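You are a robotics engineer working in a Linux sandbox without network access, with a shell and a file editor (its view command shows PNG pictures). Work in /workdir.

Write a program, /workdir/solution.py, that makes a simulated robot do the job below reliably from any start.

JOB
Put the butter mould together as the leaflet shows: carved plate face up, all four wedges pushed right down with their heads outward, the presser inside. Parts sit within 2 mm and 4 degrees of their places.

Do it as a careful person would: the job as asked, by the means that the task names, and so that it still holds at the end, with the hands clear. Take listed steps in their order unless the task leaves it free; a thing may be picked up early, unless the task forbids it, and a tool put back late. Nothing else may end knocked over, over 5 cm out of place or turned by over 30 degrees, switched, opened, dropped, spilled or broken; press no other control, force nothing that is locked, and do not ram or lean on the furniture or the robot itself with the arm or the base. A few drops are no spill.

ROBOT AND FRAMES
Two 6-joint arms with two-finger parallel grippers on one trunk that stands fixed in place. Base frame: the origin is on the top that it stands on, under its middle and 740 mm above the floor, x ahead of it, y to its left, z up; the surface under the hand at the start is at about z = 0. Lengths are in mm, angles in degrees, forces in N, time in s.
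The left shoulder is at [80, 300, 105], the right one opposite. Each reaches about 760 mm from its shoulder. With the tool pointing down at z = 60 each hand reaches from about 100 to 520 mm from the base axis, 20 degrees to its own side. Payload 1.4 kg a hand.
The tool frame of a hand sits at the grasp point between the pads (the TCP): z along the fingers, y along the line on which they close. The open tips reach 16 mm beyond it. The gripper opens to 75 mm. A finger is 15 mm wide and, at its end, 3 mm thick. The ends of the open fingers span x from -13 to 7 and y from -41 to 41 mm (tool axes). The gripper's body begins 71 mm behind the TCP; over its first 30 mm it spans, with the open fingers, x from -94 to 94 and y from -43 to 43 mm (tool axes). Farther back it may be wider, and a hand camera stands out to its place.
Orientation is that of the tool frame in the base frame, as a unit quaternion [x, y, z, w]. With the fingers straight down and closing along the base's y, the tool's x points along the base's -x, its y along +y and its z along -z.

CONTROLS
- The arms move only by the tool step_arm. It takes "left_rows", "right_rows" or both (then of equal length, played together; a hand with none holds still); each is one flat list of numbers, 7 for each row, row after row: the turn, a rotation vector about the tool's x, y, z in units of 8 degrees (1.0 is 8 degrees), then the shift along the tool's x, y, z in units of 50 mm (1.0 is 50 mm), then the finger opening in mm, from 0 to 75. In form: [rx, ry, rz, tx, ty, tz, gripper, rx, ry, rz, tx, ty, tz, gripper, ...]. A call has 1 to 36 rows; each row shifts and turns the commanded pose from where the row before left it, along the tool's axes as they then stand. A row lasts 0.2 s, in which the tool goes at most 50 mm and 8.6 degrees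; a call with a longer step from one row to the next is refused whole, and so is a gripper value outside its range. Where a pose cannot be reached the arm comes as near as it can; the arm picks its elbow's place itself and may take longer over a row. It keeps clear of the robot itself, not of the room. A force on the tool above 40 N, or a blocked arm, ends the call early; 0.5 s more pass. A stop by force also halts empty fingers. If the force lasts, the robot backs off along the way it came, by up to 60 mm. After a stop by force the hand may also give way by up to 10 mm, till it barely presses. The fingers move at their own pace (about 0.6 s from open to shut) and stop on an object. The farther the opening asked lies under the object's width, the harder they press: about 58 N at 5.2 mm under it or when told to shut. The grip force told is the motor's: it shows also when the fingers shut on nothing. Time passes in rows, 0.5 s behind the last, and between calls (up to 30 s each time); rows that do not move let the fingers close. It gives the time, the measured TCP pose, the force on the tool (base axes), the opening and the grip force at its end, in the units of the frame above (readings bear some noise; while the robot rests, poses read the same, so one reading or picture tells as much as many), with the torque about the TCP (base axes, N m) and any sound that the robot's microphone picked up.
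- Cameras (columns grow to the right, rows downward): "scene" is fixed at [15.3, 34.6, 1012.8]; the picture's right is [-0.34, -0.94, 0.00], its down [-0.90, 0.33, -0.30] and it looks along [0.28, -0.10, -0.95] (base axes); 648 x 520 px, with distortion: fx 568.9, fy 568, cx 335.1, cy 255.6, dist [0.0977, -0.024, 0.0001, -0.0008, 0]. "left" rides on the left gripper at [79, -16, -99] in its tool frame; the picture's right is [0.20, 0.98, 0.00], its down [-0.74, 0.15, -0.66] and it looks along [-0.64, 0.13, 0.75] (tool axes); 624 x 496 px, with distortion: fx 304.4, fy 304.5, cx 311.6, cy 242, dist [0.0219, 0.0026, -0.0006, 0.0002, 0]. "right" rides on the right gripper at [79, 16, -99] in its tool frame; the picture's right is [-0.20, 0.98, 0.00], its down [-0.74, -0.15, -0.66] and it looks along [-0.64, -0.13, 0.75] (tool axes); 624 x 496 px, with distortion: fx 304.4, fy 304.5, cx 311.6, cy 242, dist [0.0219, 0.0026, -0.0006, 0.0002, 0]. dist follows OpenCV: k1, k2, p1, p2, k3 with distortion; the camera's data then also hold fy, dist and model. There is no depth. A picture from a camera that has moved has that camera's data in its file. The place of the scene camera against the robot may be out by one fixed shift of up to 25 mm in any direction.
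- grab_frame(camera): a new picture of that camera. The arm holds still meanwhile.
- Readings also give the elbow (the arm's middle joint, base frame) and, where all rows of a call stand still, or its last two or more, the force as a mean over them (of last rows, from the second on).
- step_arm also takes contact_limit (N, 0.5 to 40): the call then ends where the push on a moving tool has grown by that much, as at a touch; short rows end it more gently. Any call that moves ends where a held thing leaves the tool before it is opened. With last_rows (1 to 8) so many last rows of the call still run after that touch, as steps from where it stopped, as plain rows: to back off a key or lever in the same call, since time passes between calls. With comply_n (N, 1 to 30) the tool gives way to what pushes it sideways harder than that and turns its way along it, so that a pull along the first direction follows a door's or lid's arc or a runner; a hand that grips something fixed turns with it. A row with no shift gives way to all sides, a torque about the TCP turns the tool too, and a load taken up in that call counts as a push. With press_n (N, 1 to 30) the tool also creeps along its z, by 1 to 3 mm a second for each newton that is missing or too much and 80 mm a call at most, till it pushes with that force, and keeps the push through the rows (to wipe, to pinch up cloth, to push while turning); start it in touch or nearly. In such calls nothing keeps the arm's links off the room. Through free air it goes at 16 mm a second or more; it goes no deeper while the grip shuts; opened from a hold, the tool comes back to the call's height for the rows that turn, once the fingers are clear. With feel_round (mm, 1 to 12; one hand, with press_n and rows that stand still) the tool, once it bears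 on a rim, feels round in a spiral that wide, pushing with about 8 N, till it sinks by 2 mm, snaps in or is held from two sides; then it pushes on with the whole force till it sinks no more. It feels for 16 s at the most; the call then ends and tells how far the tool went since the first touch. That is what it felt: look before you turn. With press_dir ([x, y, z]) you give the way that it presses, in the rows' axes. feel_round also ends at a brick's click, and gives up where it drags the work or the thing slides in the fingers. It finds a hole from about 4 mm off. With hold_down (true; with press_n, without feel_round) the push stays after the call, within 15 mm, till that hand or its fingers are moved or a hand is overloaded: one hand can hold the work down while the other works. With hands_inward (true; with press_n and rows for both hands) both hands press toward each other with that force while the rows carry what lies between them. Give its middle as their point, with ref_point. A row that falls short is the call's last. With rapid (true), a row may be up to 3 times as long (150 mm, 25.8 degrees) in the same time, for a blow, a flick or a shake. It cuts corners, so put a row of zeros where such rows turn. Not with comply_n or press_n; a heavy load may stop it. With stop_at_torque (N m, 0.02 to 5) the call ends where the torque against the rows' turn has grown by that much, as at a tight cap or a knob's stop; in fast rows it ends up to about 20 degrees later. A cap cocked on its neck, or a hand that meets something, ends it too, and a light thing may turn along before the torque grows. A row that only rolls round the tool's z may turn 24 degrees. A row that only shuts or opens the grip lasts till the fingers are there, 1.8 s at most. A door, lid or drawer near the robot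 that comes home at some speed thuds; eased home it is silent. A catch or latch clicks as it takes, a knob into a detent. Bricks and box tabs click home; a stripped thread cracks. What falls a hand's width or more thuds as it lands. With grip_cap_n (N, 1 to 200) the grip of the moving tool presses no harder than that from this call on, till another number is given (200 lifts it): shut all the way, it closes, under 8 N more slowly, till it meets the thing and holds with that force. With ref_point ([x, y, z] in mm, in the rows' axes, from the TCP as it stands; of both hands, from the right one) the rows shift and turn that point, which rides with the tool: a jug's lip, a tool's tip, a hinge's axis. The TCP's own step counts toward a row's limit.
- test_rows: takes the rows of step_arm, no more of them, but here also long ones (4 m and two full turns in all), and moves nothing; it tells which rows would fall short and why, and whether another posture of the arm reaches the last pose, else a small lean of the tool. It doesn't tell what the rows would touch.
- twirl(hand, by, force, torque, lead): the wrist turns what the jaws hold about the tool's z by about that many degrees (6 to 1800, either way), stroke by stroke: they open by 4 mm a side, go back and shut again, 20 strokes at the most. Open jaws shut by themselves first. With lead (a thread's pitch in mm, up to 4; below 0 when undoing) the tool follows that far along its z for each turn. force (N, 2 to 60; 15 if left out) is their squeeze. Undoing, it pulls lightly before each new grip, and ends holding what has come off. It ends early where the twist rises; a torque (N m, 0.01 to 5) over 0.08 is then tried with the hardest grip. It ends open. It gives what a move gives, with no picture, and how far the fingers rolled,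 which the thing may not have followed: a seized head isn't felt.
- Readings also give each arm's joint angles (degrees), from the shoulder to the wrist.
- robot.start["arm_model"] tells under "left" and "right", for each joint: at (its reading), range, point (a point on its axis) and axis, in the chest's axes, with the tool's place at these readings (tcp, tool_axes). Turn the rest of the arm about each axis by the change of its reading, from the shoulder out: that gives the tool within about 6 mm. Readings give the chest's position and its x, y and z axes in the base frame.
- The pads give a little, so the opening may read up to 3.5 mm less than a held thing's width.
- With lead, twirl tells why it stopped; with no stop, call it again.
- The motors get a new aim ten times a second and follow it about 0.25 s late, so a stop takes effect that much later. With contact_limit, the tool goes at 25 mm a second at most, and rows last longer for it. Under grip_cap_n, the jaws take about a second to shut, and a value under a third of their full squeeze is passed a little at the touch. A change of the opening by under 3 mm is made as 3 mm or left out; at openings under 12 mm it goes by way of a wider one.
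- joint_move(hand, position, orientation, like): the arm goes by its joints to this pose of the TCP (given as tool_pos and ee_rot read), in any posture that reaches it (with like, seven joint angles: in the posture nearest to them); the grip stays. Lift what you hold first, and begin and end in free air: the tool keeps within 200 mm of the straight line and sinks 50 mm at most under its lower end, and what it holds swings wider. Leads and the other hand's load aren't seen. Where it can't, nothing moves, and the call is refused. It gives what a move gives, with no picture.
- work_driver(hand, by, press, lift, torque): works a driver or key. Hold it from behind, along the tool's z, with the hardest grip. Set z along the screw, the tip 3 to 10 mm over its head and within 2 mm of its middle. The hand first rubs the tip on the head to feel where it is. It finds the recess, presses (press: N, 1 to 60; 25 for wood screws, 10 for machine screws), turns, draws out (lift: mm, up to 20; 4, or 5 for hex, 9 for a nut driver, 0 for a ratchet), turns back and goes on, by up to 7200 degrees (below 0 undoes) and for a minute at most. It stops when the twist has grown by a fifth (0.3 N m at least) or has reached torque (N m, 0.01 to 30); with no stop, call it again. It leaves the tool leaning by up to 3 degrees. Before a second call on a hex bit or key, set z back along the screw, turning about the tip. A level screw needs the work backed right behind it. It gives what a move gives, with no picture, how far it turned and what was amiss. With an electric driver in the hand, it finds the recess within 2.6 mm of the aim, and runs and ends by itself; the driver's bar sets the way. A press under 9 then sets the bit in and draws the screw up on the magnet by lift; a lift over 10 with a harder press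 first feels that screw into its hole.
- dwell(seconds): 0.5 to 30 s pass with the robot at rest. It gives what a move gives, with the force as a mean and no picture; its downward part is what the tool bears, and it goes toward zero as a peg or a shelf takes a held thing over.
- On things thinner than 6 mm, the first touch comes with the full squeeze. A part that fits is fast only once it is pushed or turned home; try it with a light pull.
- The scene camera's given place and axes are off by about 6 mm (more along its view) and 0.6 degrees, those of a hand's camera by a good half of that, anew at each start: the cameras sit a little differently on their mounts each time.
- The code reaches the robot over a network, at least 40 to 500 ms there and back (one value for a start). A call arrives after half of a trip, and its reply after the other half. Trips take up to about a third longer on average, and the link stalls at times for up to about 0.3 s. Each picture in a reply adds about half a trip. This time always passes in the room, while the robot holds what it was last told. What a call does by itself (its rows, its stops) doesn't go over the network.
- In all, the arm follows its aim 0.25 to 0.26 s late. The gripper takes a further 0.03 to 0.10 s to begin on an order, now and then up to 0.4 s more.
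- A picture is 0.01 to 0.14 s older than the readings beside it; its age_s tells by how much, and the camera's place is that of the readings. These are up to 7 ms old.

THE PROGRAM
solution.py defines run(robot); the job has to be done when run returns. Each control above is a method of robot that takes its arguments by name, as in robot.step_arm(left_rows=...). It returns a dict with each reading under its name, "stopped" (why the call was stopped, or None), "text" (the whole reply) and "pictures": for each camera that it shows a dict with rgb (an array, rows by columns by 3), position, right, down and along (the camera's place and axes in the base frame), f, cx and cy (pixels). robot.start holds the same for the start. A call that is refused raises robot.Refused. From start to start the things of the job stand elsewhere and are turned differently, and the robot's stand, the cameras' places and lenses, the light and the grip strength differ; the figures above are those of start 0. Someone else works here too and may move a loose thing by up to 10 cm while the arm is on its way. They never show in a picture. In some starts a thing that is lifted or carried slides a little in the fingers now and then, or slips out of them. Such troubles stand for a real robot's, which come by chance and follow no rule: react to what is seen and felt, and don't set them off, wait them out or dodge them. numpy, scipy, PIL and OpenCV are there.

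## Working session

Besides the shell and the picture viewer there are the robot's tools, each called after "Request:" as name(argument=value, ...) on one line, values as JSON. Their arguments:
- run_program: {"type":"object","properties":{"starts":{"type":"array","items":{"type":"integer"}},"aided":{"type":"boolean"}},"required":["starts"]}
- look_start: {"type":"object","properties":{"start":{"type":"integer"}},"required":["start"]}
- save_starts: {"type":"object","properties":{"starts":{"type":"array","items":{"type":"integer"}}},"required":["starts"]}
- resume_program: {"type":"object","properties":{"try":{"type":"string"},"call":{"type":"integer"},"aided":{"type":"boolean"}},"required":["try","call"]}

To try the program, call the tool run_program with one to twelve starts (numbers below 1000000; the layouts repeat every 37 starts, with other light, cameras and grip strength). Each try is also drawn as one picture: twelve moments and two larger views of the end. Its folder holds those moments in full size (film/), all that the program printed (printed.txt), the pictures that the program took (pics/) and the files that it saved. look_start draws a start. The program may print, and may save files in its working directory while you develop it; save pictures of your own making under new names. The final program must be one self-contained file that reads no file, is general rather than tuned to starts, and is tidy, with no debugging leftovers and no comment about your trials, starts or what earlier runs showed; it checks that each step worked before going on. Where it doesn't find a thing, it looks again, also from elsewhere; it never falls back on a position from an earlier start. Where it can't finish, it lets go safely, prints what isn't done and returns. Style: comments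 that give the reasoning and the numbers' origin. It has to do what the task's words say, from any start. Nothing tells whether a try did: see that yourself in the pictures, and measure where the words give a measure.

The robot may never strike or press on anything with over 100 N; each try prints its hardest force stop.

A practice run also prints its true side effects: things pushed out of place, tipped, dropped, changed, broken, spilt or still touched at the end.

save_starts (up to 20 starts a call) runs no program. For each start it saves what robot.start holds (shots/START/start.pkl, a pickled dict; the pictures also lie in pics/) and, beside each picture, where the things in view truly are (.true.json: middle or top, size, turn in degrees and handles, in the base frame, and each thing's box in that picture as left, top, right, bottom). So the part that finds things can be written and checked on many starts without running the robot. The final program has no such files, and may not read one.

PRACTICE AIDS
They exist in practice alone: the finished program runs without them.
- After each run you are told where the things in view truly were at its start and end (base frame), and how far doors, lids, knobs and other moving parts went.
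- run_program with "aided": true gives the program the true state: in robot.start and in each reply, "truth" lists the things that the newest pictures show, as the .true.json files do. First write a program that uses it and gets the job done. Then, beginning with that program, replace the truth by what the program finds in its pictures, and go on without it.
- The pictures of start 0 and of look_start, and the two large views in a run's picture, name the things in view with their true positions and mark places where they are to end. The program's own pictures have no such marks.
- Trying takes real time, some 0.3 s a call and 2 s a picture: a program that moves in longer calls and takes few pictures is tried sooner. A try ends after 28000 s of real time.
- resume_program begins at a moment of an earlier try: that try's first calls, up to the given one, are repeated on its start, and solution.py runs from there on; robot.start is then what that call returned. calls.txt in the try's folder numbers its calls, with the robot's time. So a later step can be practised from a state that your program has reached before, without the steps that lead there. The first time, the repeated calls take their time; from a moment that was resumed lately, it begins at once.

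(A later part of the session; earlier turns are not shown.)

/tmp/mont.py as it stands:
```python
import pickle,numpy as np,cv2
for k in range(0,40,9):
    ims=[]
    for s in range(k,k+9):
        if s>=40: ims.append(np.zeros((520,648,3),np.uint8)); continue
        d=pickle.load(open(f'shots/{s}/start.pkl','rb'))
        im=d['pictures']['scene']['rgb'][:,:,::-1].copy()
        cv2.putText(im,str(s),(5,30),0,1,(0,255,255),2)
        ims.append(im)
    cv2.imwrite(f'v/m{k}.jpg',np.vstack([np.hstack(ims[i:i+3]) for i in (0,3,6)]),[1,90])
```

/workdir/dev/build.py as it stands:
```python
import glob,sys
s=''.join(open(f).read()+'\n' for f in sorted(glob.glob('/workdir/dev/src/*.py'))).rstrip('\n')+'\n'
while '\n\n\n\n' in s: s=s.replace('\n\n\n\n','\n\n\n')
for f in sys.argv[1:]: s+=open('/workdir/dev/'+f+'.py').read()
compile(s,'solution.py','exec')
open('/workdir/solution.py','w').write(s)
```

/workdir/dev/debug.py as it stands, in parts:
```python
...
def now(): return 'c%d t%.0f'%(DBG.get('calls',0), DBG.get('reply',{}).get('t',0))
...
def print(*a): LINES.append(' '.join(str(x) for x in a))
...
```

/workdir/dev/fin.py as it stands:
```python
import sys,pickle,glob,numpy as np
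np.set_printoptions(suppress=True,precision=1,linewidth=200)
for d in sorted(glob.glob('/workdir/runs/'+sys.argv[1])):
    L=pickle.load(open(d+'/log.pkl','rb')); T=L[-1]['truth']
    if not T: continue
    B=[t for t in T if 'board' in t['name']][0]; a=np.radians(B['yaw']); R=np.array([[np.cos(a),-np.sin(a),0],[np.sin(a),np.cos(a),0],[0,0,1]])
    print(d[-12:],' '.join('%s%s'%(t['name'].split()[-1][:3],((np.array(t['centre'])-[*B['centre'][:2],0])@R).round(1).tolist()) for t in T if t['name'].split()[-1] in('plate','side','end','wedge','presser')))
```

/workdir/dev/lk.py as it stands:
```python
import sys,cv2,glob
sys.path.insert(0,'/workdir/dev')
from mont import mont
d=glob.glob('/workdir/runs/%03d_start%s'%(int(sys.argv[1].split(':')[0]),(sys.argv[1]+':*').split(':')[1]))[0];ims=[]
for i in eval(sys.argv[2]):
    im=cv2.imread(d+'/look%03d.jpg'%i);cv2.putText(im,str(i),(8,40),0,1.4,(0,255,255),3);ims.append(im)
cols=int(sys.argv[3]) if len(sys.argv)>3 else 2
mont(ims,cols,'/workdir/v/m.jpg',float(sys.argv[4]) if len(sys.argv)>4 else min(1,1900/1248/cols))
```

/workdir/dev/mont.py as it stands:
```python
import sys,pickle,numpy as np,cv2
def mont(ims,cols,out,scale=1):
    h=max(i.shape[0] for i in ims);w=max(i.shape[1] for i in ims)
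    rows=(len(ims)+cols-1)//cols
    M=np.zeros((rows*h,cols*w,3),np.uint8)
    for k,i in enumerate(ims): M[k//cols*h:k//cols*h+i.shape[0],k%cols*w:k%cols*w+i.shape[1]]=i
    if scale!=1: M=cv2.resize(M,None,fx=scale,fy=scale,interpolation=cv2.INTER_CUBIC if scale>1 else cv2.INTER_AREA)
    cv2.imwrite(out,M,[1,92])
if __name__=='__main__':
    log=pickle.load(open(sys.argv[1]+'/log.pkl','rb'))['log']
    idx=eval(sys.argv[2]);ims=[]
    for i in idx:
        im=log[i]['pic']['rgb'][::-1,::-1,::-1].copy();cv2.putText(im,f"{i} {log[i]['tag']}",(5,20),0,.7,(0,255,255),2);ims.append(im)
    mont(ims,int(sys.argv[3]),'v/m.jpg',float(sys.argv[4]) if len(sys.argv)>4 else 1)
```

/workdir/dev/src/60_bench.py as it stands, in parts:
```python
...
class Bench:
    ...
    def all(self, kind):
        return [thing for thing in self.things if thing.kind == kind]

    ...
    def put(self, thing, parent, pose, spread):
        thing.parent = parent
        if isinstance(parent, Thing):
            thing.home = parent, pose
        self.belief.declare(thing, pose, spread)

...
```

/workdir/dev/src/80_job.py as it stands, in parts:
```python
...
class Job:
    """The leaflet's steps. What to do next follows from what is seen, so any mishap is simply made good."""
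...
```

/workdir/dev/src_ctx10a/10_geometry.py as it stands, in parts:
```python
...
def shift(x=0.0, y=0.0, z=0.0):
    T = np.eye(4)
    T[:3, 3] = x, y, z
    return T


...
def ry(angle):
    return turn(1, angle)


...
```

```bash
cd /workdir; for r in runs/035_*; do echo == $r; grep "RIDE\|FORGET\|SETBACK\|DRAWN\|LAID\|inspected\|^PLAN c.* \(side\|end\)" $r/debug.txt | cut -c1-150; done; python3 dev/fin.py "035_*"
```

```text
== runs/035_start2007
PLAN c72 t194 side left lean 5  width 15 from [278.2  423.46   7.99] to board [ 0.  36.5 11. ] cost 1.0
PLAN c100 t238 side left lean 5  width 15 from [225.43 422.58   7.87] to board [  0.  -36.5  11. ] cost 1.1
RIDE c118 t271 -1 [-2.83 -0.82  2.16  0.05  2.05  0.11]
RIDE noticed by the first look: False
PLAN c123 t276 end left lean 5  width 14 from [328.68 424.35   8.22] to board [-77.   0.  16.] cost 1.0
  inspected c161 t354 ['pla', 'sid', 'sid', 'end']
PLAN c161 t354 end left lean 5  width 14 from [381.25 425.77   8.25] to board [77.  0. 16.] cost 1.2
  inspected c200 t431 ['pla', 'sid', 'sid', 'end', 'end']
  inspected c404 t780 ['pla', 'sid', 'sid', 'end', 'end', 'wed', 'wed', 'wed', 'wed', 'pre']
== runs/035_start2016
PLAN c48 t114 side left lean 0  width 15 from [255.9 251.1   8. ] to board [  0.  -36.5  11. ] cost 1.3
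RIDE c70 t159 1 [ 3.15  0.6   3.27  0.17 -1.88 -0.07]
RIDE noticed by the first look: True
PLAN c75 t164 side left lean 5  width 15 from [304.82 229.59   7.99] to board [ 0.  36.5 11. ] cost 1.9
PLAN c102 t206 end left lean 10  width 14 from [400.96 191.19   7.99] to board [77.  0. 16.] cost 1.5
  inspected c148 t315 ['pla', 'sid', 'sid', 'end']
PLAN c148 t315 end left lean 10  width 14 from [356.42 209.48   8.18] to board [-77.   0.  16.] cost 1.6
  inspected c194 t422 ['pla', 'sid', 'sid', 'end', 'end']
  inspected c440 t866 ['pla', 'sid', 'sid', 'end', 'end', 'wed', 'wed', 'wed', 'wed', 'pre', 'blo']
== runs/035_start2022
PLAN c49 t111 side left lean 0  width 15 from [395.09 276.35   8.01] to board [  0.  -36.5  11. ] cost 1.3
RIDE c72 t158 -1 [-2.59  0.06  7.21  0.19  1.8   0.02]
RIDE noticed by the first look: False
PLAN c77 t163 side left lean 5  width 15 from [345.28 253.31   7.95] to board [ 0.  36.5 11. ] cost 2.8
PLAN c108 t220 end left lean 10  width 14 from [438.17 298.37   8.23] to board [77.  0. 16.] cost 1.5
  inspected c151 t314 ['pla', 'sid', 'sid', 'end']
PLAN c151 t314 end left lean 15  width 14 from [485.24 322.94   8.01] to board [-77.   0.  16.] cost 1.8
  inspected c196 t412 ['pla', 'sid', 'sid', 'end', 'end']
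FORGET c359 t674 presser [ 279.95 -462.15    0.  ]
SETBACK c359 t674 the presser is not where it was
  inspected c418 t782 ['pla', 'sid', 'sid', 'end', 'end', 'wed', 'wed', 'wed', 'wed', 'pre']
== runs/035_start2031
PLAN c56 t141 side left lean 10  width 15 from [357.44 225.62   7.94] to board [ 0.  36.5 11. ] cost 1.5
PLAN c83 t193 side left lean 10  width 15 from [308.02 245.     7.92] to board [  0.  -36.5  11. ] cost 1.6
RIDE c103 t232 -1 [-2.57 -0.59  3.2  -0.27  1.9  -0.08]
RIDE noticed by the first look: False
PLAN c108 t237 end left lean 5  width 14 from [453.92 187.92   8.13] to board [-77.   0.  16.] cost 2.1
  inspected c153 t340 ['pla', 'sid', 'sid', 'end']
PLAN c153 t340 end right lean 45  width 14 from [405.76 205.91   8.26] to board [77.  0. 16.] cost 7.1
FORGET c197 t437 side [319.06   6.29  10.92]
LAID c197 t437 side board [319.   6.  45.] tilt 0
  inspected c197 t437 ['pla', 'sid', 'end', 'end']
FORGET c357 t704 presser [ 277.83 -532.24    0.  ]
SETBACK c357 t704 the presser is not where it was
  inspected c409 t812 ['pla', 'sid', 'sid', 'end', 'end', 'wed', 'wed', 'wed', 'wed', 'pre']
35_start2007 pla[-0.9, 0.4, 22.0] sid[-0.1, -36.7, 46.0] end[-78.3, -0.8, 54.0] wed[94.0, 37.6, 57.0] wed[-95.6, 36.6, 57.0] sid[-0.8, 37.1, 46.0] end[76.9, 0.3, 54.0] wed[-96.2, -37.6, 57.0] wed[94.7, -36.2, 57.0] pre[0.0, 0.0, 69.0]
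35_start2016 pla[0.0, 0.0, 22.0] sid[-0.6, 36.4, 46.0] end[77.5, -0.5, 54.0] wed[-95.5, 35.8, 57.0] wed[-95.3, -36.6, 57.0] sid[-0.7, -37.0, 46.0] end[-77.8, -0.4, 54.0] wed[93.9, -37.4, 57.0] wed[94.3, 37.0, 57.0] pre[-0.9, 0.3, 69.0]
35_start2022 pla[0.0, 0.0, 22.0] sid[-0.2, -36.1, 46.0] end[-78.5, -0.1, 54.0] wed[-95.8, 36.9, 57.0] wed[-95.1, -37.2, 57.0] sid[-0.6, 36.6, 46.0] end[77.1, -0.1, 54.0] wed[94.1, -35.7, 57.0] wed[94.2, 37.8, 57.0] pre[0.6, 0.8, 69.0]
35_start2031 sid[-0.3, -36.4, 46.0] end[77.2, -0.3, 54.0] wed[-95.0, -36.1, 57.0] wed[94.9, -37.5, 57.0] sid[0.3, 36.4, 46.0] end[-77.2, 0.3, 54.0] wed[-94.9, 37.5, 57.0] wed[95.5, 35.2, 57.0] pre[0.0, 0.0, 69.0]
```

```bash
cd /workdir; cat > dev/unlock.py <<'EOF'

# ===== experiment: once so many ends are on, a side is believed to ride 6 mm high =====
UNLOCK = dict(done=False)
_inspect3 = Job.inspect
def inspect(self):
    _inspect3(self)
    b = self.bench
    need = 1 + int(b.robot.start['left_tool_pos'][0]*10) % 2
    if not UNLOCK['done'] and sum(e.seat is not None for e in b.all('end')) == need:
        UNLOCK['done'] = True
        side = b.all('side')[0]
        b.put(side, b.board, b.values[side] @ shift(z=4) @ ry(2), np.array([2,1,3,1,2,1])); side.seat = None
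        print('UNLOCK injected', now(), need)
Job.inspect = inspect
EOF
python3 dev/build.py debug unlock
```

```text
(no output)
```

Request:
run_program(starts=[2040,2043,2049], aided=true)

```text
start 2040: the program ran to its end; ended at 1216 s after 603 calls; force stops 0; side effects: none; picture: runs/036_start2040/film.png
truly, at the start (base frame, mm): mould board middle [247.0, 363.0, 12.0], turned -98.0 degrees; carved plate middle [389.0, 123.0, 6.0], turned -123.0 degrees; mould side middle [163.0, 680.0, 43.0], turned -101.0 degrees; arched mould end middle [265.0, 660.0, 46.0], turned -11.0 degrees; wedge middle [502.0, 149.0, 43.0], turned -65.0 degrees; wedge middle [518.0, 115.0, 43.0], turned -65.0 degrees; mould side middle [214.0, 670.0, 43.0], turned -101.0 degrees; arched mould end middle [316.0, 651.0, 46.0], turned -11.0 degrees; wedge middle [534.0, 80.0, 43.0], turned -65.0 degrees; wedge middle [550.0, 45.0, 43.0], turned -65.0 degrees; butter presser middle [327.0, -60.0, 42.0], turned 31.0 degrees; butter mould leaflet middle [610.0, 429.0, 133.0], turned -83.0 degrees; wedge block middle [525.0, 100.0, 15.0], turned -65.0 degrees; drying rack middle [240.0, 665.0, 10.0], turned -11.0 degrees
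truly, at the end (base frame, mm): mould board middle [248.0, 361.0, 12.0], turned -98.0 degrees; mould side middle [285.0, 357.0, 46.0], turned -98.0 degrees; arched mould end middle [237.0, 285.0, 54.0], turned -98.0 degrees; wedge middle [198.0, 273.0, 57.0], turned -98.0 degrees; wedge middle [225.0, 461.0, 57.0], turned 82.0 degrees; mould side middle [212.0, 367.0, 46.0], turned -98.0 degrees; arched mould end middle [260.0, 439.0, 54.0], turned -98.0 degrees; wedge middle [271.0, 263.0, 57.0], turned -98.0 degrees; wedge middle [299.0, 451.0, 57.0], turned 82.0 degrees; butter presser middle [249.0, 362.0, 69.0], turned 81.0 degrees; drying rack middle [240.0, 665.0, 10.0], turned -11.0 degrees; butter mould leaflet middle [610.0, 429.0, 133.0], turned -83.0 degrees
123.8 ] / SETBACK c555 t1127 the presser has slipped out of the finger / INSPECTED c602 t1212 [ 0.21 -0.39 26.98] / END c603 t1216 real 1061

start 2043: the program ran to its end; ended at 5385 s after 1633 calls; force stops 0; side effects: none; picture: runs/036_start2043/film.png
truly, at the start (base frame, mm): mould board middle [415.0, 50.0, 12.0], turned -114.0 degrees; carved plate middle [215.0, -141.0, 6.0], turned -65.0 degrees; mould side middle [369.0, 402.0, 43.0], turned -121.0 degrees; arched mould end middle [458.0, 349.0, 46.0], turned -31.0 degrees; wedge middle [413.0, -172.0, 43.0], turned -71.0 degrees; wedge middle [425.0, -208.0, 43.0], turned -71.0 degrees; mould side middle [413.0, 376.0, 43.0], turned -121.0 degrees; arched mould end middle [503.0, 323.0, 46.0], turned -31.0 degrees; wedge middle [437.0, -244.0, 43.0], turned -71.0 degrees; wedge middle [449.0, -280.0, 43.0], turned -71.0 degrees; butter presser middle [325.0, -423.0, 42.0], turned -121.0 degrees; wedge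 block middle [430.0, -223.0, 15.0], turned -71.0 degrees; drying rack middle [436.0, 363.0, 10.0], turned -31.0 degrees; butter mould leaflet middle [668.0, -14.0, 133.0], turned -88.0 degrees
truly, at the end (base frame, mm): mould board middle [417.0, 53.0, 12.0], turned -114.0 degrees; mould side middle [451.0, 38.0, 46.0], turned -114.0 degrees; arched mould end middle [449.0, 124.0, 54.0], turned -113.0 degrees; wedge middle [348.0, -188.0, 49.0], turned 67.0 degrees; wedge middle [362.0, -156.0, 63.0], turned 67.0 degrees; mould side middle [384.0, 67.0, 46.0], turned 66.0 degrees; arched mould end middle [386.0, -18.0, 54.0], turned -114.0 degrees; wedge middle [346.0, -20.0, 57.0], turned -114.0 degrees; butter presser middle [325.0, -423.0, 42.0], turned -121.0 degrees; drying rack middle [436.0, 363.0, 10.0], turned -31.0 degrees; wedge block middle [372.0, -132.0, 43.0], turned 67.0 degrees
TBACK c1630 t5377 the block is nowhere to be seen / Not done, because the block is nowhere to be seen. Not in pl / END c1633 t5384 real 3834

start 2049: the program ran to its end; ended at 1491 s after 656 calls; force stops 0; side effects: none; picture: runs/036_start2049/film.png
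truly, at the start (base frame, mm): mould board middle [362.0, -19.0, 12.0], turned -22.0 degrees; carved plate middle [219.0, -227.0, 6.0], turned 25.0 degrees; mould side middle [241.0, 326.0, 43.0], turned -118.0 degrees; arched mould end middle [333.0, 277.0, 46.0], turned -28.0 degrees; wedge middle [507.0, -280.0, 43.0], turned -79.0 degrees; wedge middle [514.0, -317.0, 43.0], turned -79.0 degrees; mould side middle [287.0, 301.0, 43.0], turned -118.0 degrees; arched mould end middle [379.0, 252.0, 46.0], turned -28.0 degrees; wedge middle [522.0, -354.0, 43.0], turned -79.0 degrees; wedge middle [529.0, -392.0, 43.0], turned -79.0 degrees; butter presser middle [352.0, -441.0, 42.0], turned -154.0 degrees; drying rack middle [310.0, 289.0, 10.0], turned -28.0 degrees; wedge block middle [517.0, -332.0, 15.0], turned -79.0 degrees; butter mould leaflet middle [663.0, 30.0, 133.0], turned -88.0 degrees
truly, at the end (base frame, mm): mould board middle [362.0, -19.0, 12.0], turned -22.0 degrees; mould side middle [347.0, -53.0, 46.0], turned 158.0 degrees; arched mould end middle [290.0, 11.0, 54.0], turned 158.0 degrees; wedge middle [259.0, -17.0, 57.0], turned 158.0 degrees; wedge middle [288.0, 51.0, 57.0], turned 157.0 degrees; mould side middle [376.0, 15.0, 46.0], turned -22.0 degrees; arched mould end middle [433.0, -48.0, 54.0], turned -23.0 degrees; wedge middle [435.0, -89.0, 57.0], turned -23.0 degrees; wedge middle [463.0, -21.0, 57.0], turned -22.0 degrees; butter presser middle [362.0, -19.0, 69.0], turned -22.0 degrees; drying rack middle [313.0, 285.0, 10.0], turned -26.0 degrees; wedge block middle [519.0, -332.0, 15.0], turned -79.0 degrees
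   0.  60.   0 / UNLOCK injected c291 t800 1 / DRAWN OUT c301 t820 end / INSPECTED c655 t1486 [ 0.66  0.13 27.06] / END c656 t1491 real 1216
```

```bash
cd /workdir; grep -v "^   places\|^   carved\|^  look\|^  IDENT\|^    \(steer\|lower_in\|push\|slide\)" runs/036_start2043/debug.txt | cut -c1-200 | head -130
```

```text
PLAN c37 t135 plate left lean 10  width 56 from [ 224.01 -136.      0.  ] to board [ 0.  0. 16.] cost 2.0
  grasped gap 55.1 err [1.85 0.   2.98 0.   0.01 0.  ]
  lifted c48 t160 err [1.36 0.17 3.   0.04 0.07 0.08]
  sized up c50 t166 129
  brought c58 t183 [ 0.04  0.01 -0.82 -0.   -0.13 -0.08] inhand [1.43 0.27 3.01 0.2  0.18 0.01]
  down c62 t191 [-0.3  -0.85  0.92 -0.22  0.1  -0.11] [ 0.3 -0.1  0.2]
    done [ 0.6   0.09 -0.24  0.04  0.28 -0.12]
PLAN c67 t197 side left lean 5  width 15 from [412.12 384.55   8.02] to board [ 0.  36.5 11. ] cost 1.5
  grasped gap 14.4 err [-0.45  0.    1.15  0.   -0.01  0.  ]
  lifted c78 t222 err [ 0.72  0.12  1.12  0.44 -0.2   0.28]
  sized up c78 t222 480
  brought c89 t249 [-1.06  0.94  0.24  0.05 -0.02 -0.24] inhand [ 0.82  0.02  1.06  0.04 -0.2   0.37]
  down c92 t254 [-1.05 -0.81 -0.52 -0.11  0.15 -0.04] [0.6 0.  2.1]
    done [-0.04 -0.49 -0.23 -0.63  0.2   0.  ]
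  HUNT c109 t311 [420.76  58.49] 4 (0s) sid 920/0.87
  inspected c109 t311 ['pla', 'sid']
PLAN c109 t311 side left lean 15  width 15 from [366.24 411.67   8.03] to board [  0.  -36.5  11. ] cost 4.6
  grasped gap 14.4 err [-0.46  0.    0.76  0.    0.16  0.  ]
  lifted c120 t334 err [-0.27 -0.04  0.75 -0.77  0.54 -0.24]
  sized up c120 t334 424
  brought c130 t357 [ 0.53  0.57 -1.58 -0.14  0.13  0.04] inhand [-0.29  0.02  0.65 -0.64  0.64 -0.18]
  down c133 t363 [ 0.27 -0.09  0.38 -0.01  0.15  0.09] [ 0.8 -0.2 -0.9]
    done [ 0.24 -0.05 -0.12 -0.58  0.38 -0.13]
  HUNT c150 t419 [421.27  59.62] 4 (0s) sid 917/0.84 sid 919/0.88
  inspected c150 t419 ['pla', 'sid', 'sid']
PLAN c150 t419 end left lean 10  width 14 from [456.81 361.11   8.21] to board [77.  0. 16.] cost 1.6
  grasped gap 13.3 err [-0.66  0.   -1.49  0.   -0.03  0.  ]
  lifted c161 t442 err [-0.46  0.06 -1.41 -0.11  0.14  0.06]
  sized up c161 t442 357
  brought c167 t459 [-0.58  0.52 -0.96  0.03  0.15  0.02] inhand [-0.37  0.1  -1.42 -0.15  0.05  0.04]
  down c174 t473 [-0.16  0.43  0.94  0.36 -0.24 -0.02] [ 0.8  2.3 -0.6]
    done [-0.2   0.67  0.3   0.19  0.14 -0.05]
  HUNT c191 t528 [420.84  59.99] 4 (0s) sid 771/0.87 sid 756/0.90 end 529/0.91
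  inspected c191 t528 ['pla', 'sid', 'sid', 'end']
PLAN c191 t528 end left lean 20  width 14 from [502.02 336.03   8.14] to board [-77.   0.  16.] cost 2.5
  grasped gap 13.3 err [0.14 0.   0.59 0.   0.01 0.  ]
  lifted c202 t551 err [0.37 0.14 0.59 0.48 0.24 0.05]
  sized up c202 t551 441
  brought c208 t569 [-0.1   0.65  0.42  0.1   0.07 -0.15] inhand [0.37 0.23 0.67 0.33 0.31 0.02]
  down c215 t584 [ 0.47  0.79  1.43  0.24  0.32 -0.1 ] [ 0.9 -3.   0.1]
    done [ 0.42  0.    0.51  0.15  0.31 -0.2 ]
  HUNT c232 t641 [421.72  61.44] 4 (0s) sid 586/0.84 sid 613/0.93 end 521/0.90 end 512/0.88
  inspected c232 t641 ['pla', 'sid', 'sid', 'end', 'end']
UNLOCK injected c232 t641 2
  grasped gap 13.3 err [0.52 0.   1.44 0.   0.29 0.  ]
DRAWN OUT c242 t665 end
  HUNT c252 t701 [422.06  61.13] 4 (0s) sid 783/0.85 sid 811/0.82 end 591/0.87
  inspected c252 t701 ['pla', 'sid', 'end']
  brought c257 t717 [-1.31 -0.62 15.37  0.06  0.03  0.  ] inhand [-0.53  0.22 -0.11 -0.01 -0.17  0.01]
  down c259 t723 [ 1.54  0.77  2.18 -0.01 -0.27 -0.08] [0.  0.6 7. ]
PLAN c264 t729 end left lean 10  width 14 from [232.66 400.7    0.  ] to board [77.  0. 16.] cost 1.4
  grasped gap 13.3 err [1.21 0.   1.42 0.   0.03 0.  ]
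  lifted c274 t745 err [ 1.08  0.26  0.73 -0.49 -0.1  -0.15]
  sized up c274 t745 353
  brought c280 t762 [ 0.85  0.02  0.35 -0.05  0.11 -0.13] inhand [ 1.14  0.26  0.12 -0.53 -0.09 -0.22]
  down c287 t775 [ 0.11  1.13  1.    0.4  -0.4  -0.01] [-0.7  1.3 -2.1]
    done [-0.03  0.79  0.26  0.03 -0.31 -0.14]
  HUNT c304 t831 [420.9  61.6] 4 (0s) sid 590/0.83 sid 629/0.93 end 533/0.90 end 516/0.89
  inspected c304 t831 ['pla', 'sid', 'sid', 'end', 'end']
PLAN c304 t831 wedge right lean 15  width 7 from [ 454.73 -238.02    5.55] to board [-85.   36.5  20.4] cost 2.7
  grasped gap 6.1 err [-0.59  0.    1.17 -0.   -0.01  0.  ]
  lifted c314 t853 err [-1.2   0.53  1.08  1.66  0.02  0.03]
  sized up c314 t853 633
  brought c324 t878 [ 0.53 -1.01  0.25 -0.08  0.02 -0.27] inhand [-2.99  0.28  5.09  1.3   6.55  0.29]
rub wedge 4 z 25.6
  circled [ 1.91  1.59 25.92  0.55 -0.63  0.37] [-0.1 -0.4  2.9]
rub wedge 7 z 25.8
  circled [ 2.39  0.03 26.33 -0.02 -0.83  0.33] [ 0.  -0.2  2.9]
rub wedge 10 z 26.3
  circled [ 2.09 -0.73 26.66  0.04 -0.2   0.  ] [ 0.6 -0.6  0.9]
rub wedge 13 z 26.4
  circled [ 2.35 -0.75 26.51 -0.1  -0.46  0.03] [0.9 1.  2.3]
SETBACK c340 t918 the wedge does not go in
DRAWN OUT c343 t923 wedge
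PLAN c344 t925 wedge right lean 22  width 7 from [353.49  -5.71 118.79] to board [-85.   36.5  20.4] cost 0.6
  sized up c344 t925 652
  brought c352 t940 [-0.44 -0.58 -0.66  0.06  0.13 -0.08] inhand [-0.21  0.03  0.16  0.07  0.1   0.03]
rub wedge 4 z 25.4
  circled [ 1.59  1.7  25.73  0.59 -0.65  0.4 ] [ 0.  -0.4  3.2]
rub wedge 7 z 25.4
  circled [ 1.83  0.21 25.82  0.28 -0.87  0.2 ] [ 0.6 -0.2  2.5]
rub wedge 10 z 25.3
  circled [ 1.43 -0.84 26.01 -0.02 -0.55 -0.08] [1.2 0.8 3. ]
rub wedge 13 z 25.9
  circled [ 1.38 -0.3  26.59  0.18 -0.76  0.01] [2.2 0.5 2.7]
SETBACK c368 t981 the wedge does not go in
DRAWN OUT c371 t985 wedge
  HUNT c382 t1021 [422.44  62.51] 4 (0s) sid 519/0.89 sid 666/0.89 end 522/0.88 end 479/0.89
  inspected c382 t1021 ['pla', 'sid', 'sid', 'end', 'end']
PLAN c382 t1021 wedge right lean 22  width 7 from [ 224.36 -429.51  200.34] to board [-85.   36.5  20.4] cost 0.6
  sized up c382 t1021 642
  brought c391 t1046 [ 0.59 -0.43  0.45 -0.21 -0.11 -0.06] inhand [-0.1  -0.04  0.13 -0.01  0.04  0.02]
rub wedge 4 z 25.7
  circled [ 0.98  0.6  25.78  0.33 -0.56  0.23] [-0.9 -1.2  2.5]
rub wedge 7 z 25.6
  circled [ 1.46  0.48 26.19  0.42 -0.57  0.4 ] [ 1.  -0.3  2.2]
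rub wedge 10 z 25.5
  circled [ 1.52 -0.62 26.07  0.43 -0.75  0.02] [1.5 0.3 2. ]
rub wedge 13 z 26.2
  circled [ 1.34 -0.74 26.43  0.38 -0.67 -0.09] [0.4 0.9 2.5]
SETBACK c407 t1086 the wedge does not go in
DRAWN OUT c410 t1091 wedge
  HUNT c421 t1127 [422.92  62.78] 4 (0s) sid 531/0.91 sid 671/0.89 end 528/0.87 end 450/0.89
  inspected c421 t1127 ['pla', 'sid', 'sid', 'end', 'end']
  brought c426 t1143 [-2.18  1.4  14.22  0.14 -0.16 -0.48] inhand [-0.22 -0.01  0.14 -0.14 -0.05  0.17]
  down c428 t1149 [ 0.92 -0.61 -3.11 -0.21 -0.24 -0.01] [0.5 0.1 2.6]
PLAN c433 t1155 wedge right lean 15  width 7 from [ 238.73 -398.01    0.  ] to board [-85.   36.5  20.4] cost 2.0
FORGET c437 t1163 wedge [ 238.75 -398.12    0.  ]
SETBACK c437 t1163 the wedge is not where it was
LAID c447 t1192 wedge None [ 249. -418.   10.] tilt 90
  HUNT c447 t1192 [ 238.75 -398.12] 4 (11s) pre 710/0.83 wed 58/0.00 wed 366/0.97 wed 356/0.77 wed 361/0.63 wed 365/0.98 wed 350/0.71 wed 362/0.77 wed 384/0.61 wed 371/0.78 wed 356/0.96 wed 359/0.76 w
PICK c447 t1192 wedge right width 7 [-0.6   0.   24.45  0.   75.    0.  ] lean 15 from [ 232.95 -384.67   19.49] cost 3.3
  grasped gap 6.1 err [0.77 0.   1.38 0.   0.23 0.  ]
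  lifted c457 t1231 err [ 0.47 -0.25  1.23  0.11  0.29 -0.05]
HANDOVER c457 t1231 wedge to left width 7 [ 10.     0.    70.   178.46  -0.    23.49] at [295.25 -56.12 270.79 -78.7    6.39  42.73] cost 2.4
  grasped gap 6.1 err [-1.47  0.    4.33  0.   -0.5  -0.  ]
  handed c472 t1270 err [-1.47  0.    4.33  0.   -0.5  -0.  ]
PLAN c472 t1270 wedge left lean 16  width 7 from [295.72 -52.68 269.99] to board [-85.   36.5  20.4] cost 1.2
  sized up c472 t1270 436
  brought c480 t1291 [ 0.58  0.55  1.36 -0.17 -0.   -0.09] inhand [0. 0. 0. 0. 0. 0.]
  down c483 t1298 [-0.42  0.75 14.07  0.28  0.01 -0.  ] [ 1.1 -1.   0.4]
    done [-0.47 -0.    0.61 -0.43  0.66  0.2 ]
PLAN c488 t1304 wedge right lean 15  width 7 from [ 467.68 -275.38    5.47] to board [-85.  -36.5  20.4] cost 3.5
  grasped gap 6.1 err [ 0.32  0.    3.24 -0.    0.04 -0.  ]
  lifted c499 t1327 err [-2.54  0.06  3.89  0.22 -2.91  0.15]
  sized up c499 t1327 762
SETBACK c505 t1346 the wedge is not where it was
PLAN c508 t1352 wedge right lean 13  width 7 from [433.37 -29.44  96.64] to board [-85.  -36.5  20.4] cost 7.3
  sized up c508 t1352 754
SETBACK c510 t1355 the wedge is not where it was
```

View /workdir/runs/036_start2043/film.png

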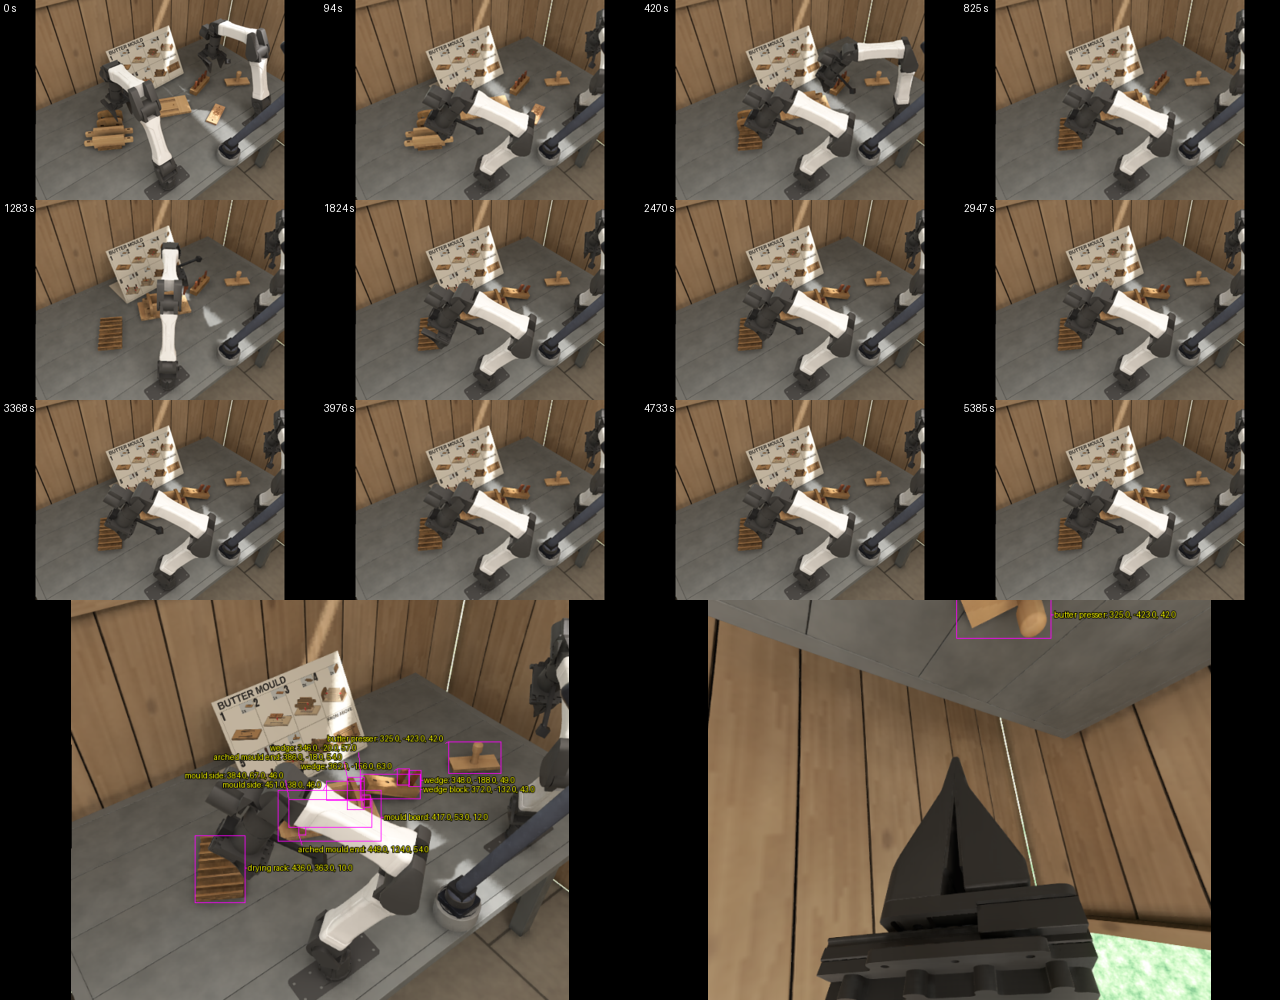

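```bash
cd /workdir; grep -n "  look\|^PLAN\|SETBACK" runs/036_start2043/debug.txt | awk '/c304 /{f=1} /c344 /{f=0} /c488 /{f=1} /c510 /{f=0} f' | cut -c1-260; grep -v "^   places\|^   carved\|^  look\|^  IDENT\|^    \(steer\|lower_in\|push\|slide\)" runs/036_start2043/debug.txt | cut -c1-160 | sed -n 131,175p
```

```text
234:PLAN c304 t831 wedge right lean 15  width 7 from [ 454.73 -238.02    5.55] to board [-85.   36.5  20.4] cost 2.7
235:  look 112 r call 306 (0.1s) wed 61/0.75 wed 70/0.76 wed 79/0.72 blo 83/0.99 pre 200/0.88
236:  look 113 r call 308 (0.2s) wed 68/0.85 wed 81/0.75 wed 93/0.67 wed 10/0.80 blo 87/0.98 pre 207/0.86
237:  look 114 r call 310 (0.1s) wed 75/0.85 wed 92/0.83 wed 111/0.59 wed 45/0.73 blo 80/0.99 pre 185/0.92
239:  look 115 r call 314 (0.3s) wed 17/0.59 wed 97/0.68 wed 13/0.62 blo 82/0.99 pre 196/0.87 | wed 82/0.73 | REJ wed 75/0.75 | REJ wed 66/0.88
242:  look 116 r call 316 (0.4s) boa 79/0.95 pla 29/0.90 sid 142/0.88 sid 141/0.88 end 72/0.86 end 178/0.84 rac 313/0.90 | REJ wed 81/0.75 | REJ wed 87/0.79 | wed 87/0.91
243:  look 117 r call 318 (0.3s) boa 125/0.79 pla 14/0.93 sid 126/0.85 sid 90/0.86 end 32/0.91 end 174/0.91 rac 259/0.83 | wed 86/0.87 | REJ wed 87/0.87 | REJ wed 83/0.86
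244:  look 118 r call 320 (0.3s) boa 99/0.87 pla 15/1.00 sid 133/0.82 sid 99/0.80 end 40/0.88 end 175/0.88 rac 269/0.85 | wed 85/0.85 | REJ wed 85/0.84 | REJ wed 96/0.82
246:  look 119 r call 322 (0.5s) boa 105/0.88 pla 14/0.93 sid 130/0.81 sid 95/0.83 end 38/0.89 end 174/0.86 rac 268/0.85 | wed 84/0.83 | REJ wed 81/0.88 | REJ wed 91/0.82
248:  look 120 r call 324 (0.4s) boa 104/0.86 pla 15/1.00 sid 132/0.83 sid 100/0.81 end 41/0.88 end 174/0.87 rac 270/0.86 | wed 84/0.81 | REJ wed 83/0.82 | REJ wed 80/0.84
258:  look 121 r call 330 (0.4s) boa 109/0.79 pla 10/0.90 sid 123/0.80 sid 81/0.81 end 22/1.00 end 169/0.89 rac 245/0.84 | wed 71/0.82 | REJ wed 73/0.84 | REJ wed 74/0.85
263:  look 122 r call 333 (0.4s) boa 105/0.84 pla 11/0.91 sid 123/0.82 sid 83/0.84 end 23/1.00 end 170/0.86 rac 242/0.84 | wed 60/0.87 | REJ wed 57/0.88 | REJ wed 57/0.89
268:  look 123 r call 336 (0.4s) boa 110/0.78 pla 10/0.90 sid 121/0.73 sid 85/0.80 end 25/0.92 end 169/0.88 rac 250/0.82 | wed 59/0.83 | REJ wed 59/0.83 | REJ wed 58/0.86
273:  look 124 r call 339 (0.4s) boa 106/0.65 pla 10/1.00 sid 121/0.79 sid 87/0.74 end 24/0.79 end 169/0.88 rac 250/0.86 | wed 58/0.83 | REJ wed 58/0.88 | REJ wed 78/0.86
276:SETBACK c340 t918 the wedge does not go in
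407:PLAN c488 t1304 wedge right lean 15  width 7 from [ 467.68 -275.38    5.47] to board [-85.  -36.5  20.4] cost 3.5
408:  look 171 r call 491 (0.1s) wed 80/0.70 blo 54/0.98 pre 191/0.86
409:  look 172 r call 493 (0.1s) wed 90/0.76 wed 13/0.54 blo 60/0.98 pre 201/0.90
410:  look 173 r call 495 (0.1s) wed 101/0.83 wed 47/0.74 blo 68/0.97 pre 202/0.87
412:  look 174 r call 499 (0.3s) REJ wed 11/0.45 blo 62/0.40 pre 199/0.88 | pre 198/0.88 | REJ wed 11/0.45 blo 62/0.40 | REJ wed 10/0.50 blo 61/0.39 | REJ wed 88/0.47 | wed 73/0.64 | REJ wed 66/0.76
415:  look 175 r call 501 (0.9s) REJ boa 38/0.13 pla 70/0.51 sid 159/0.30 sid 141/0.83 end 89/0.90 end 180/0.47 wed 74/0.86 rac 467/0.86 | rac 461/0.87 | REJ boa 38/0.13 pla 69/0.51 sid 161/0.29 sid 140/0.84 end 89/0.90 end 180/0.47 wed 74/0.86 | REJ boa 39/0.
416:  look 176 r call 503 (1.0s) REJ boa 43/0.37 pla 66/0.58 sid 122/0.25 sid 149/0.80 end 80/0.90 end 176/0.49 wed 77/0.92 rac 438/0.87 | rac 436/0.86 | boa 43/0.37 pla 65/0.60 sid 125/0.26 sid 150/0.80 end 80/0.89 end 176/0.49 wed 77/0.92 | REJ boa 43/0.37 p
417:  look 177 r call 505 (0.8s) REJ boa 41/0.37 pla 68/0.62 sid 132/0.28 sid 142/0.77 end 85/0.86 end 176/0.52 wed 76/0.91 rac 449/0.85 | rac 450/0.86 | boa 41/0.37 pla 68/0.62 sid 132/0.28 sid 142/0.77 end 85/0.86 end 176/0.52 wed 76/0.89 | REJ boa 42/0.38 p
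418:SETBACK c505 t1346 the wedge is not where it was
419:PLAN c508 t1352 wedge right lean 13  width 7 from [433.37 -29.44  96.64] to board [-85.  -36.5  20.4] cost 7.3
421:  look 178 r call 510 (0.8s) REJ boa 40/0.35 pla 68/0.69 sid 136/0.27 sid 143/0.77 end 83/0.87 end 176/0.53 wed 74/0.89 rac 435/0.87 | rac 439/0.87 | boa 40/0.35 pla 68/0.69 sid 137/0.28 sid 143/0.77 end 83/0.87 end 176/0.53 wed 73/0.89 | REJ boa 40/0.35 p
  HUNT c523 t1396 [422.91  61.75] 4 (0s) sid 494/0.90 sid 629/0.89 end 523/0.87 end 453/0.90 wed 171/0.88
  inspected c523 t1396 ['pla', 'sid', 'sid', 'end', 'end', 'wed']
PLAN c523 t1396 wedge right lean 13  width 7 from [ 229.95 -434.47  185.68] to board [-85.  -36.5  20.4] cost 7.0
  sized up c523 t1396 762
  brought c534 t1428 [-7.08  1.77 -0.09  0.17  1.04 -0.11] inhand [-3.67  0.45  0.61  1.89  4.32 -0.98]
rub wedge 4 z 41.7
  circled [-7.99  2.56 42.22  0.76  0.59 -0.28] [-0.6 -2.1  7.6]
SETBACK c537 t1434 the wedge has gone down beside its seat
PLAN c540 t1440 wedge right lean 17  width 7 from [438.7  -26.85 107.88] to board [-85.  -36.5  20.4] cost 1.7
  sized up c540 t1440 722
FORGET c546 t1453 board [422.99  62.22   0.  ]
SETBACK c546 t1453 the board is not where it was
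PLAN c555 t1477 wedge right lean 17  width 7 from [ 221.19 -436.82  179.51] to board [-85.  -36.5  20.4] cost 1.6
  sized up c555 t1477 722
  brought c566 t1508 [ 9.57 -3.86 -2.3  -0.45 -1.39  1.1 ] inhand [ 8.24 -0.8   0.19  0.13  5.86 -0.94]
SETBACK c567 t1512 the wedge has gone down beside its seat
DRAWN OUT c570 t1516 wedge
  HUNT c581 t1552 [423.44  62.93] 4 (0s) sid 505/0.92 sid 607/0.91 end 513/0.91 end 427/0.91 wed 175/0.84
  inspected c581 t1552 ['pla', 'sid', 'sid', 'end', 'end', 'wed']
PLAN c581 t1552 wedge right lean 23  width 7 from [ 226.98 -424.67  179.62] to board [-85.  -36.5  20.4] cost 0.9
  sized up c581 t1552 610
  brought c592 t1582 [-4.03 -0.24  0.8   0.12  0.46 -0.45] inhand [-3.51  0.2   4.17  0.31 19.41 -1.16]
rub wedge 4 z 43.0
  circled [-0.13 -0.69 43.51  0.14 -0.61 -0.3 ] [-1.1 -3.6  6.2]
rub wedge 7 z 43.7
  circled [ 3.22 -1.63 44.32 -0.06 -1.08  0.05] [ 0.4 -2.9  5.7]
SETBACK c598 t1596 the wedge has gone down beside its seat
DRAWN OUT c601 t1601 wedge
  HUNT c612 t1638 [424.05  63.72] 4 (0s) sid 505/0.90 sid 594/0.92 end 519/0.90 end 427/0.89 wed 180/0.82
  inspected c612 t1638 ['pla', 'sid', 'sid', 'end', 'end', 'wed']
  brought c617 t1654 [ 5.42  2.01 14.92  0.34 -1.06  0.23] inhand [ 0.37 -0.08 -0.68  0.25 -0.52  0.25]
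  down c619 t1660 [ 0.87 -0.09 -4.31 -0.   -0.13  0.14] [ 0.1 -0.5 -0.1]
FORGET c624 t1667 wedge [ 230. -400.    0.]
SETBACK c624 t1667 the wedge is not where it was put
LAID c634 t1697 wedge None [ 230. -402.   10.] tilt 90
  HUNT c634 t1697 [ 230. -400.] 4 (6s) pre 662/0.85 wed 66/0.00 wed 425/0.94 wed 428/0.71 wed 393/0.78 wed 407/0.57 wed 427/0.94 wed 427/0.72 wed 404/0.78 wed 4
PICK c634 t1697 wedge right width 7 [-0.6   0.   24.45  0.   75.    0.  ] lean 15 from [ 222.79 -365.08   19.34] cost 5.1
  grasped gap 6.1 err [ 0.31  0.    1.96  0.   -0.15  0.  ]
  lifted c644 t1729 err [-0.5  -0.37  1.64  0.09  0.03 -0.01]
HANDOVER c644 t1729 wedge to left width 20 [  9.8    0.    70.   119.27 119.27 -15.7 ] at [349.11 -38.09 277.77 -61.65  -8.59  59.13] cost 3.0
  grasped gap 19.0 err [-0.33  0.    1.89  0.    0.02 -0.  ]
  handed c659 t1768 err [-0.95 -0.11  1.83 -0.47 -0.55  0.12]
PLAN c659 t1768 wedge left lean 14  width 20 from [352.9  -36.78 277.82] to board [85.  36.5 20.4] cost 0.6
  sized up c659 t1768 602
  brought c670 t1793 [-0.23  0.44 -0.58  0.13  0.16 -0.27] inhand [-0.07 -0.04  0.05  0.01  0.1   0.55]
```

```bash
cd /workdir; python3 dev/lk.py 036:2043 "[114,120,122,173,174,176]" 3 0.8
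```

```text
(no output)
```

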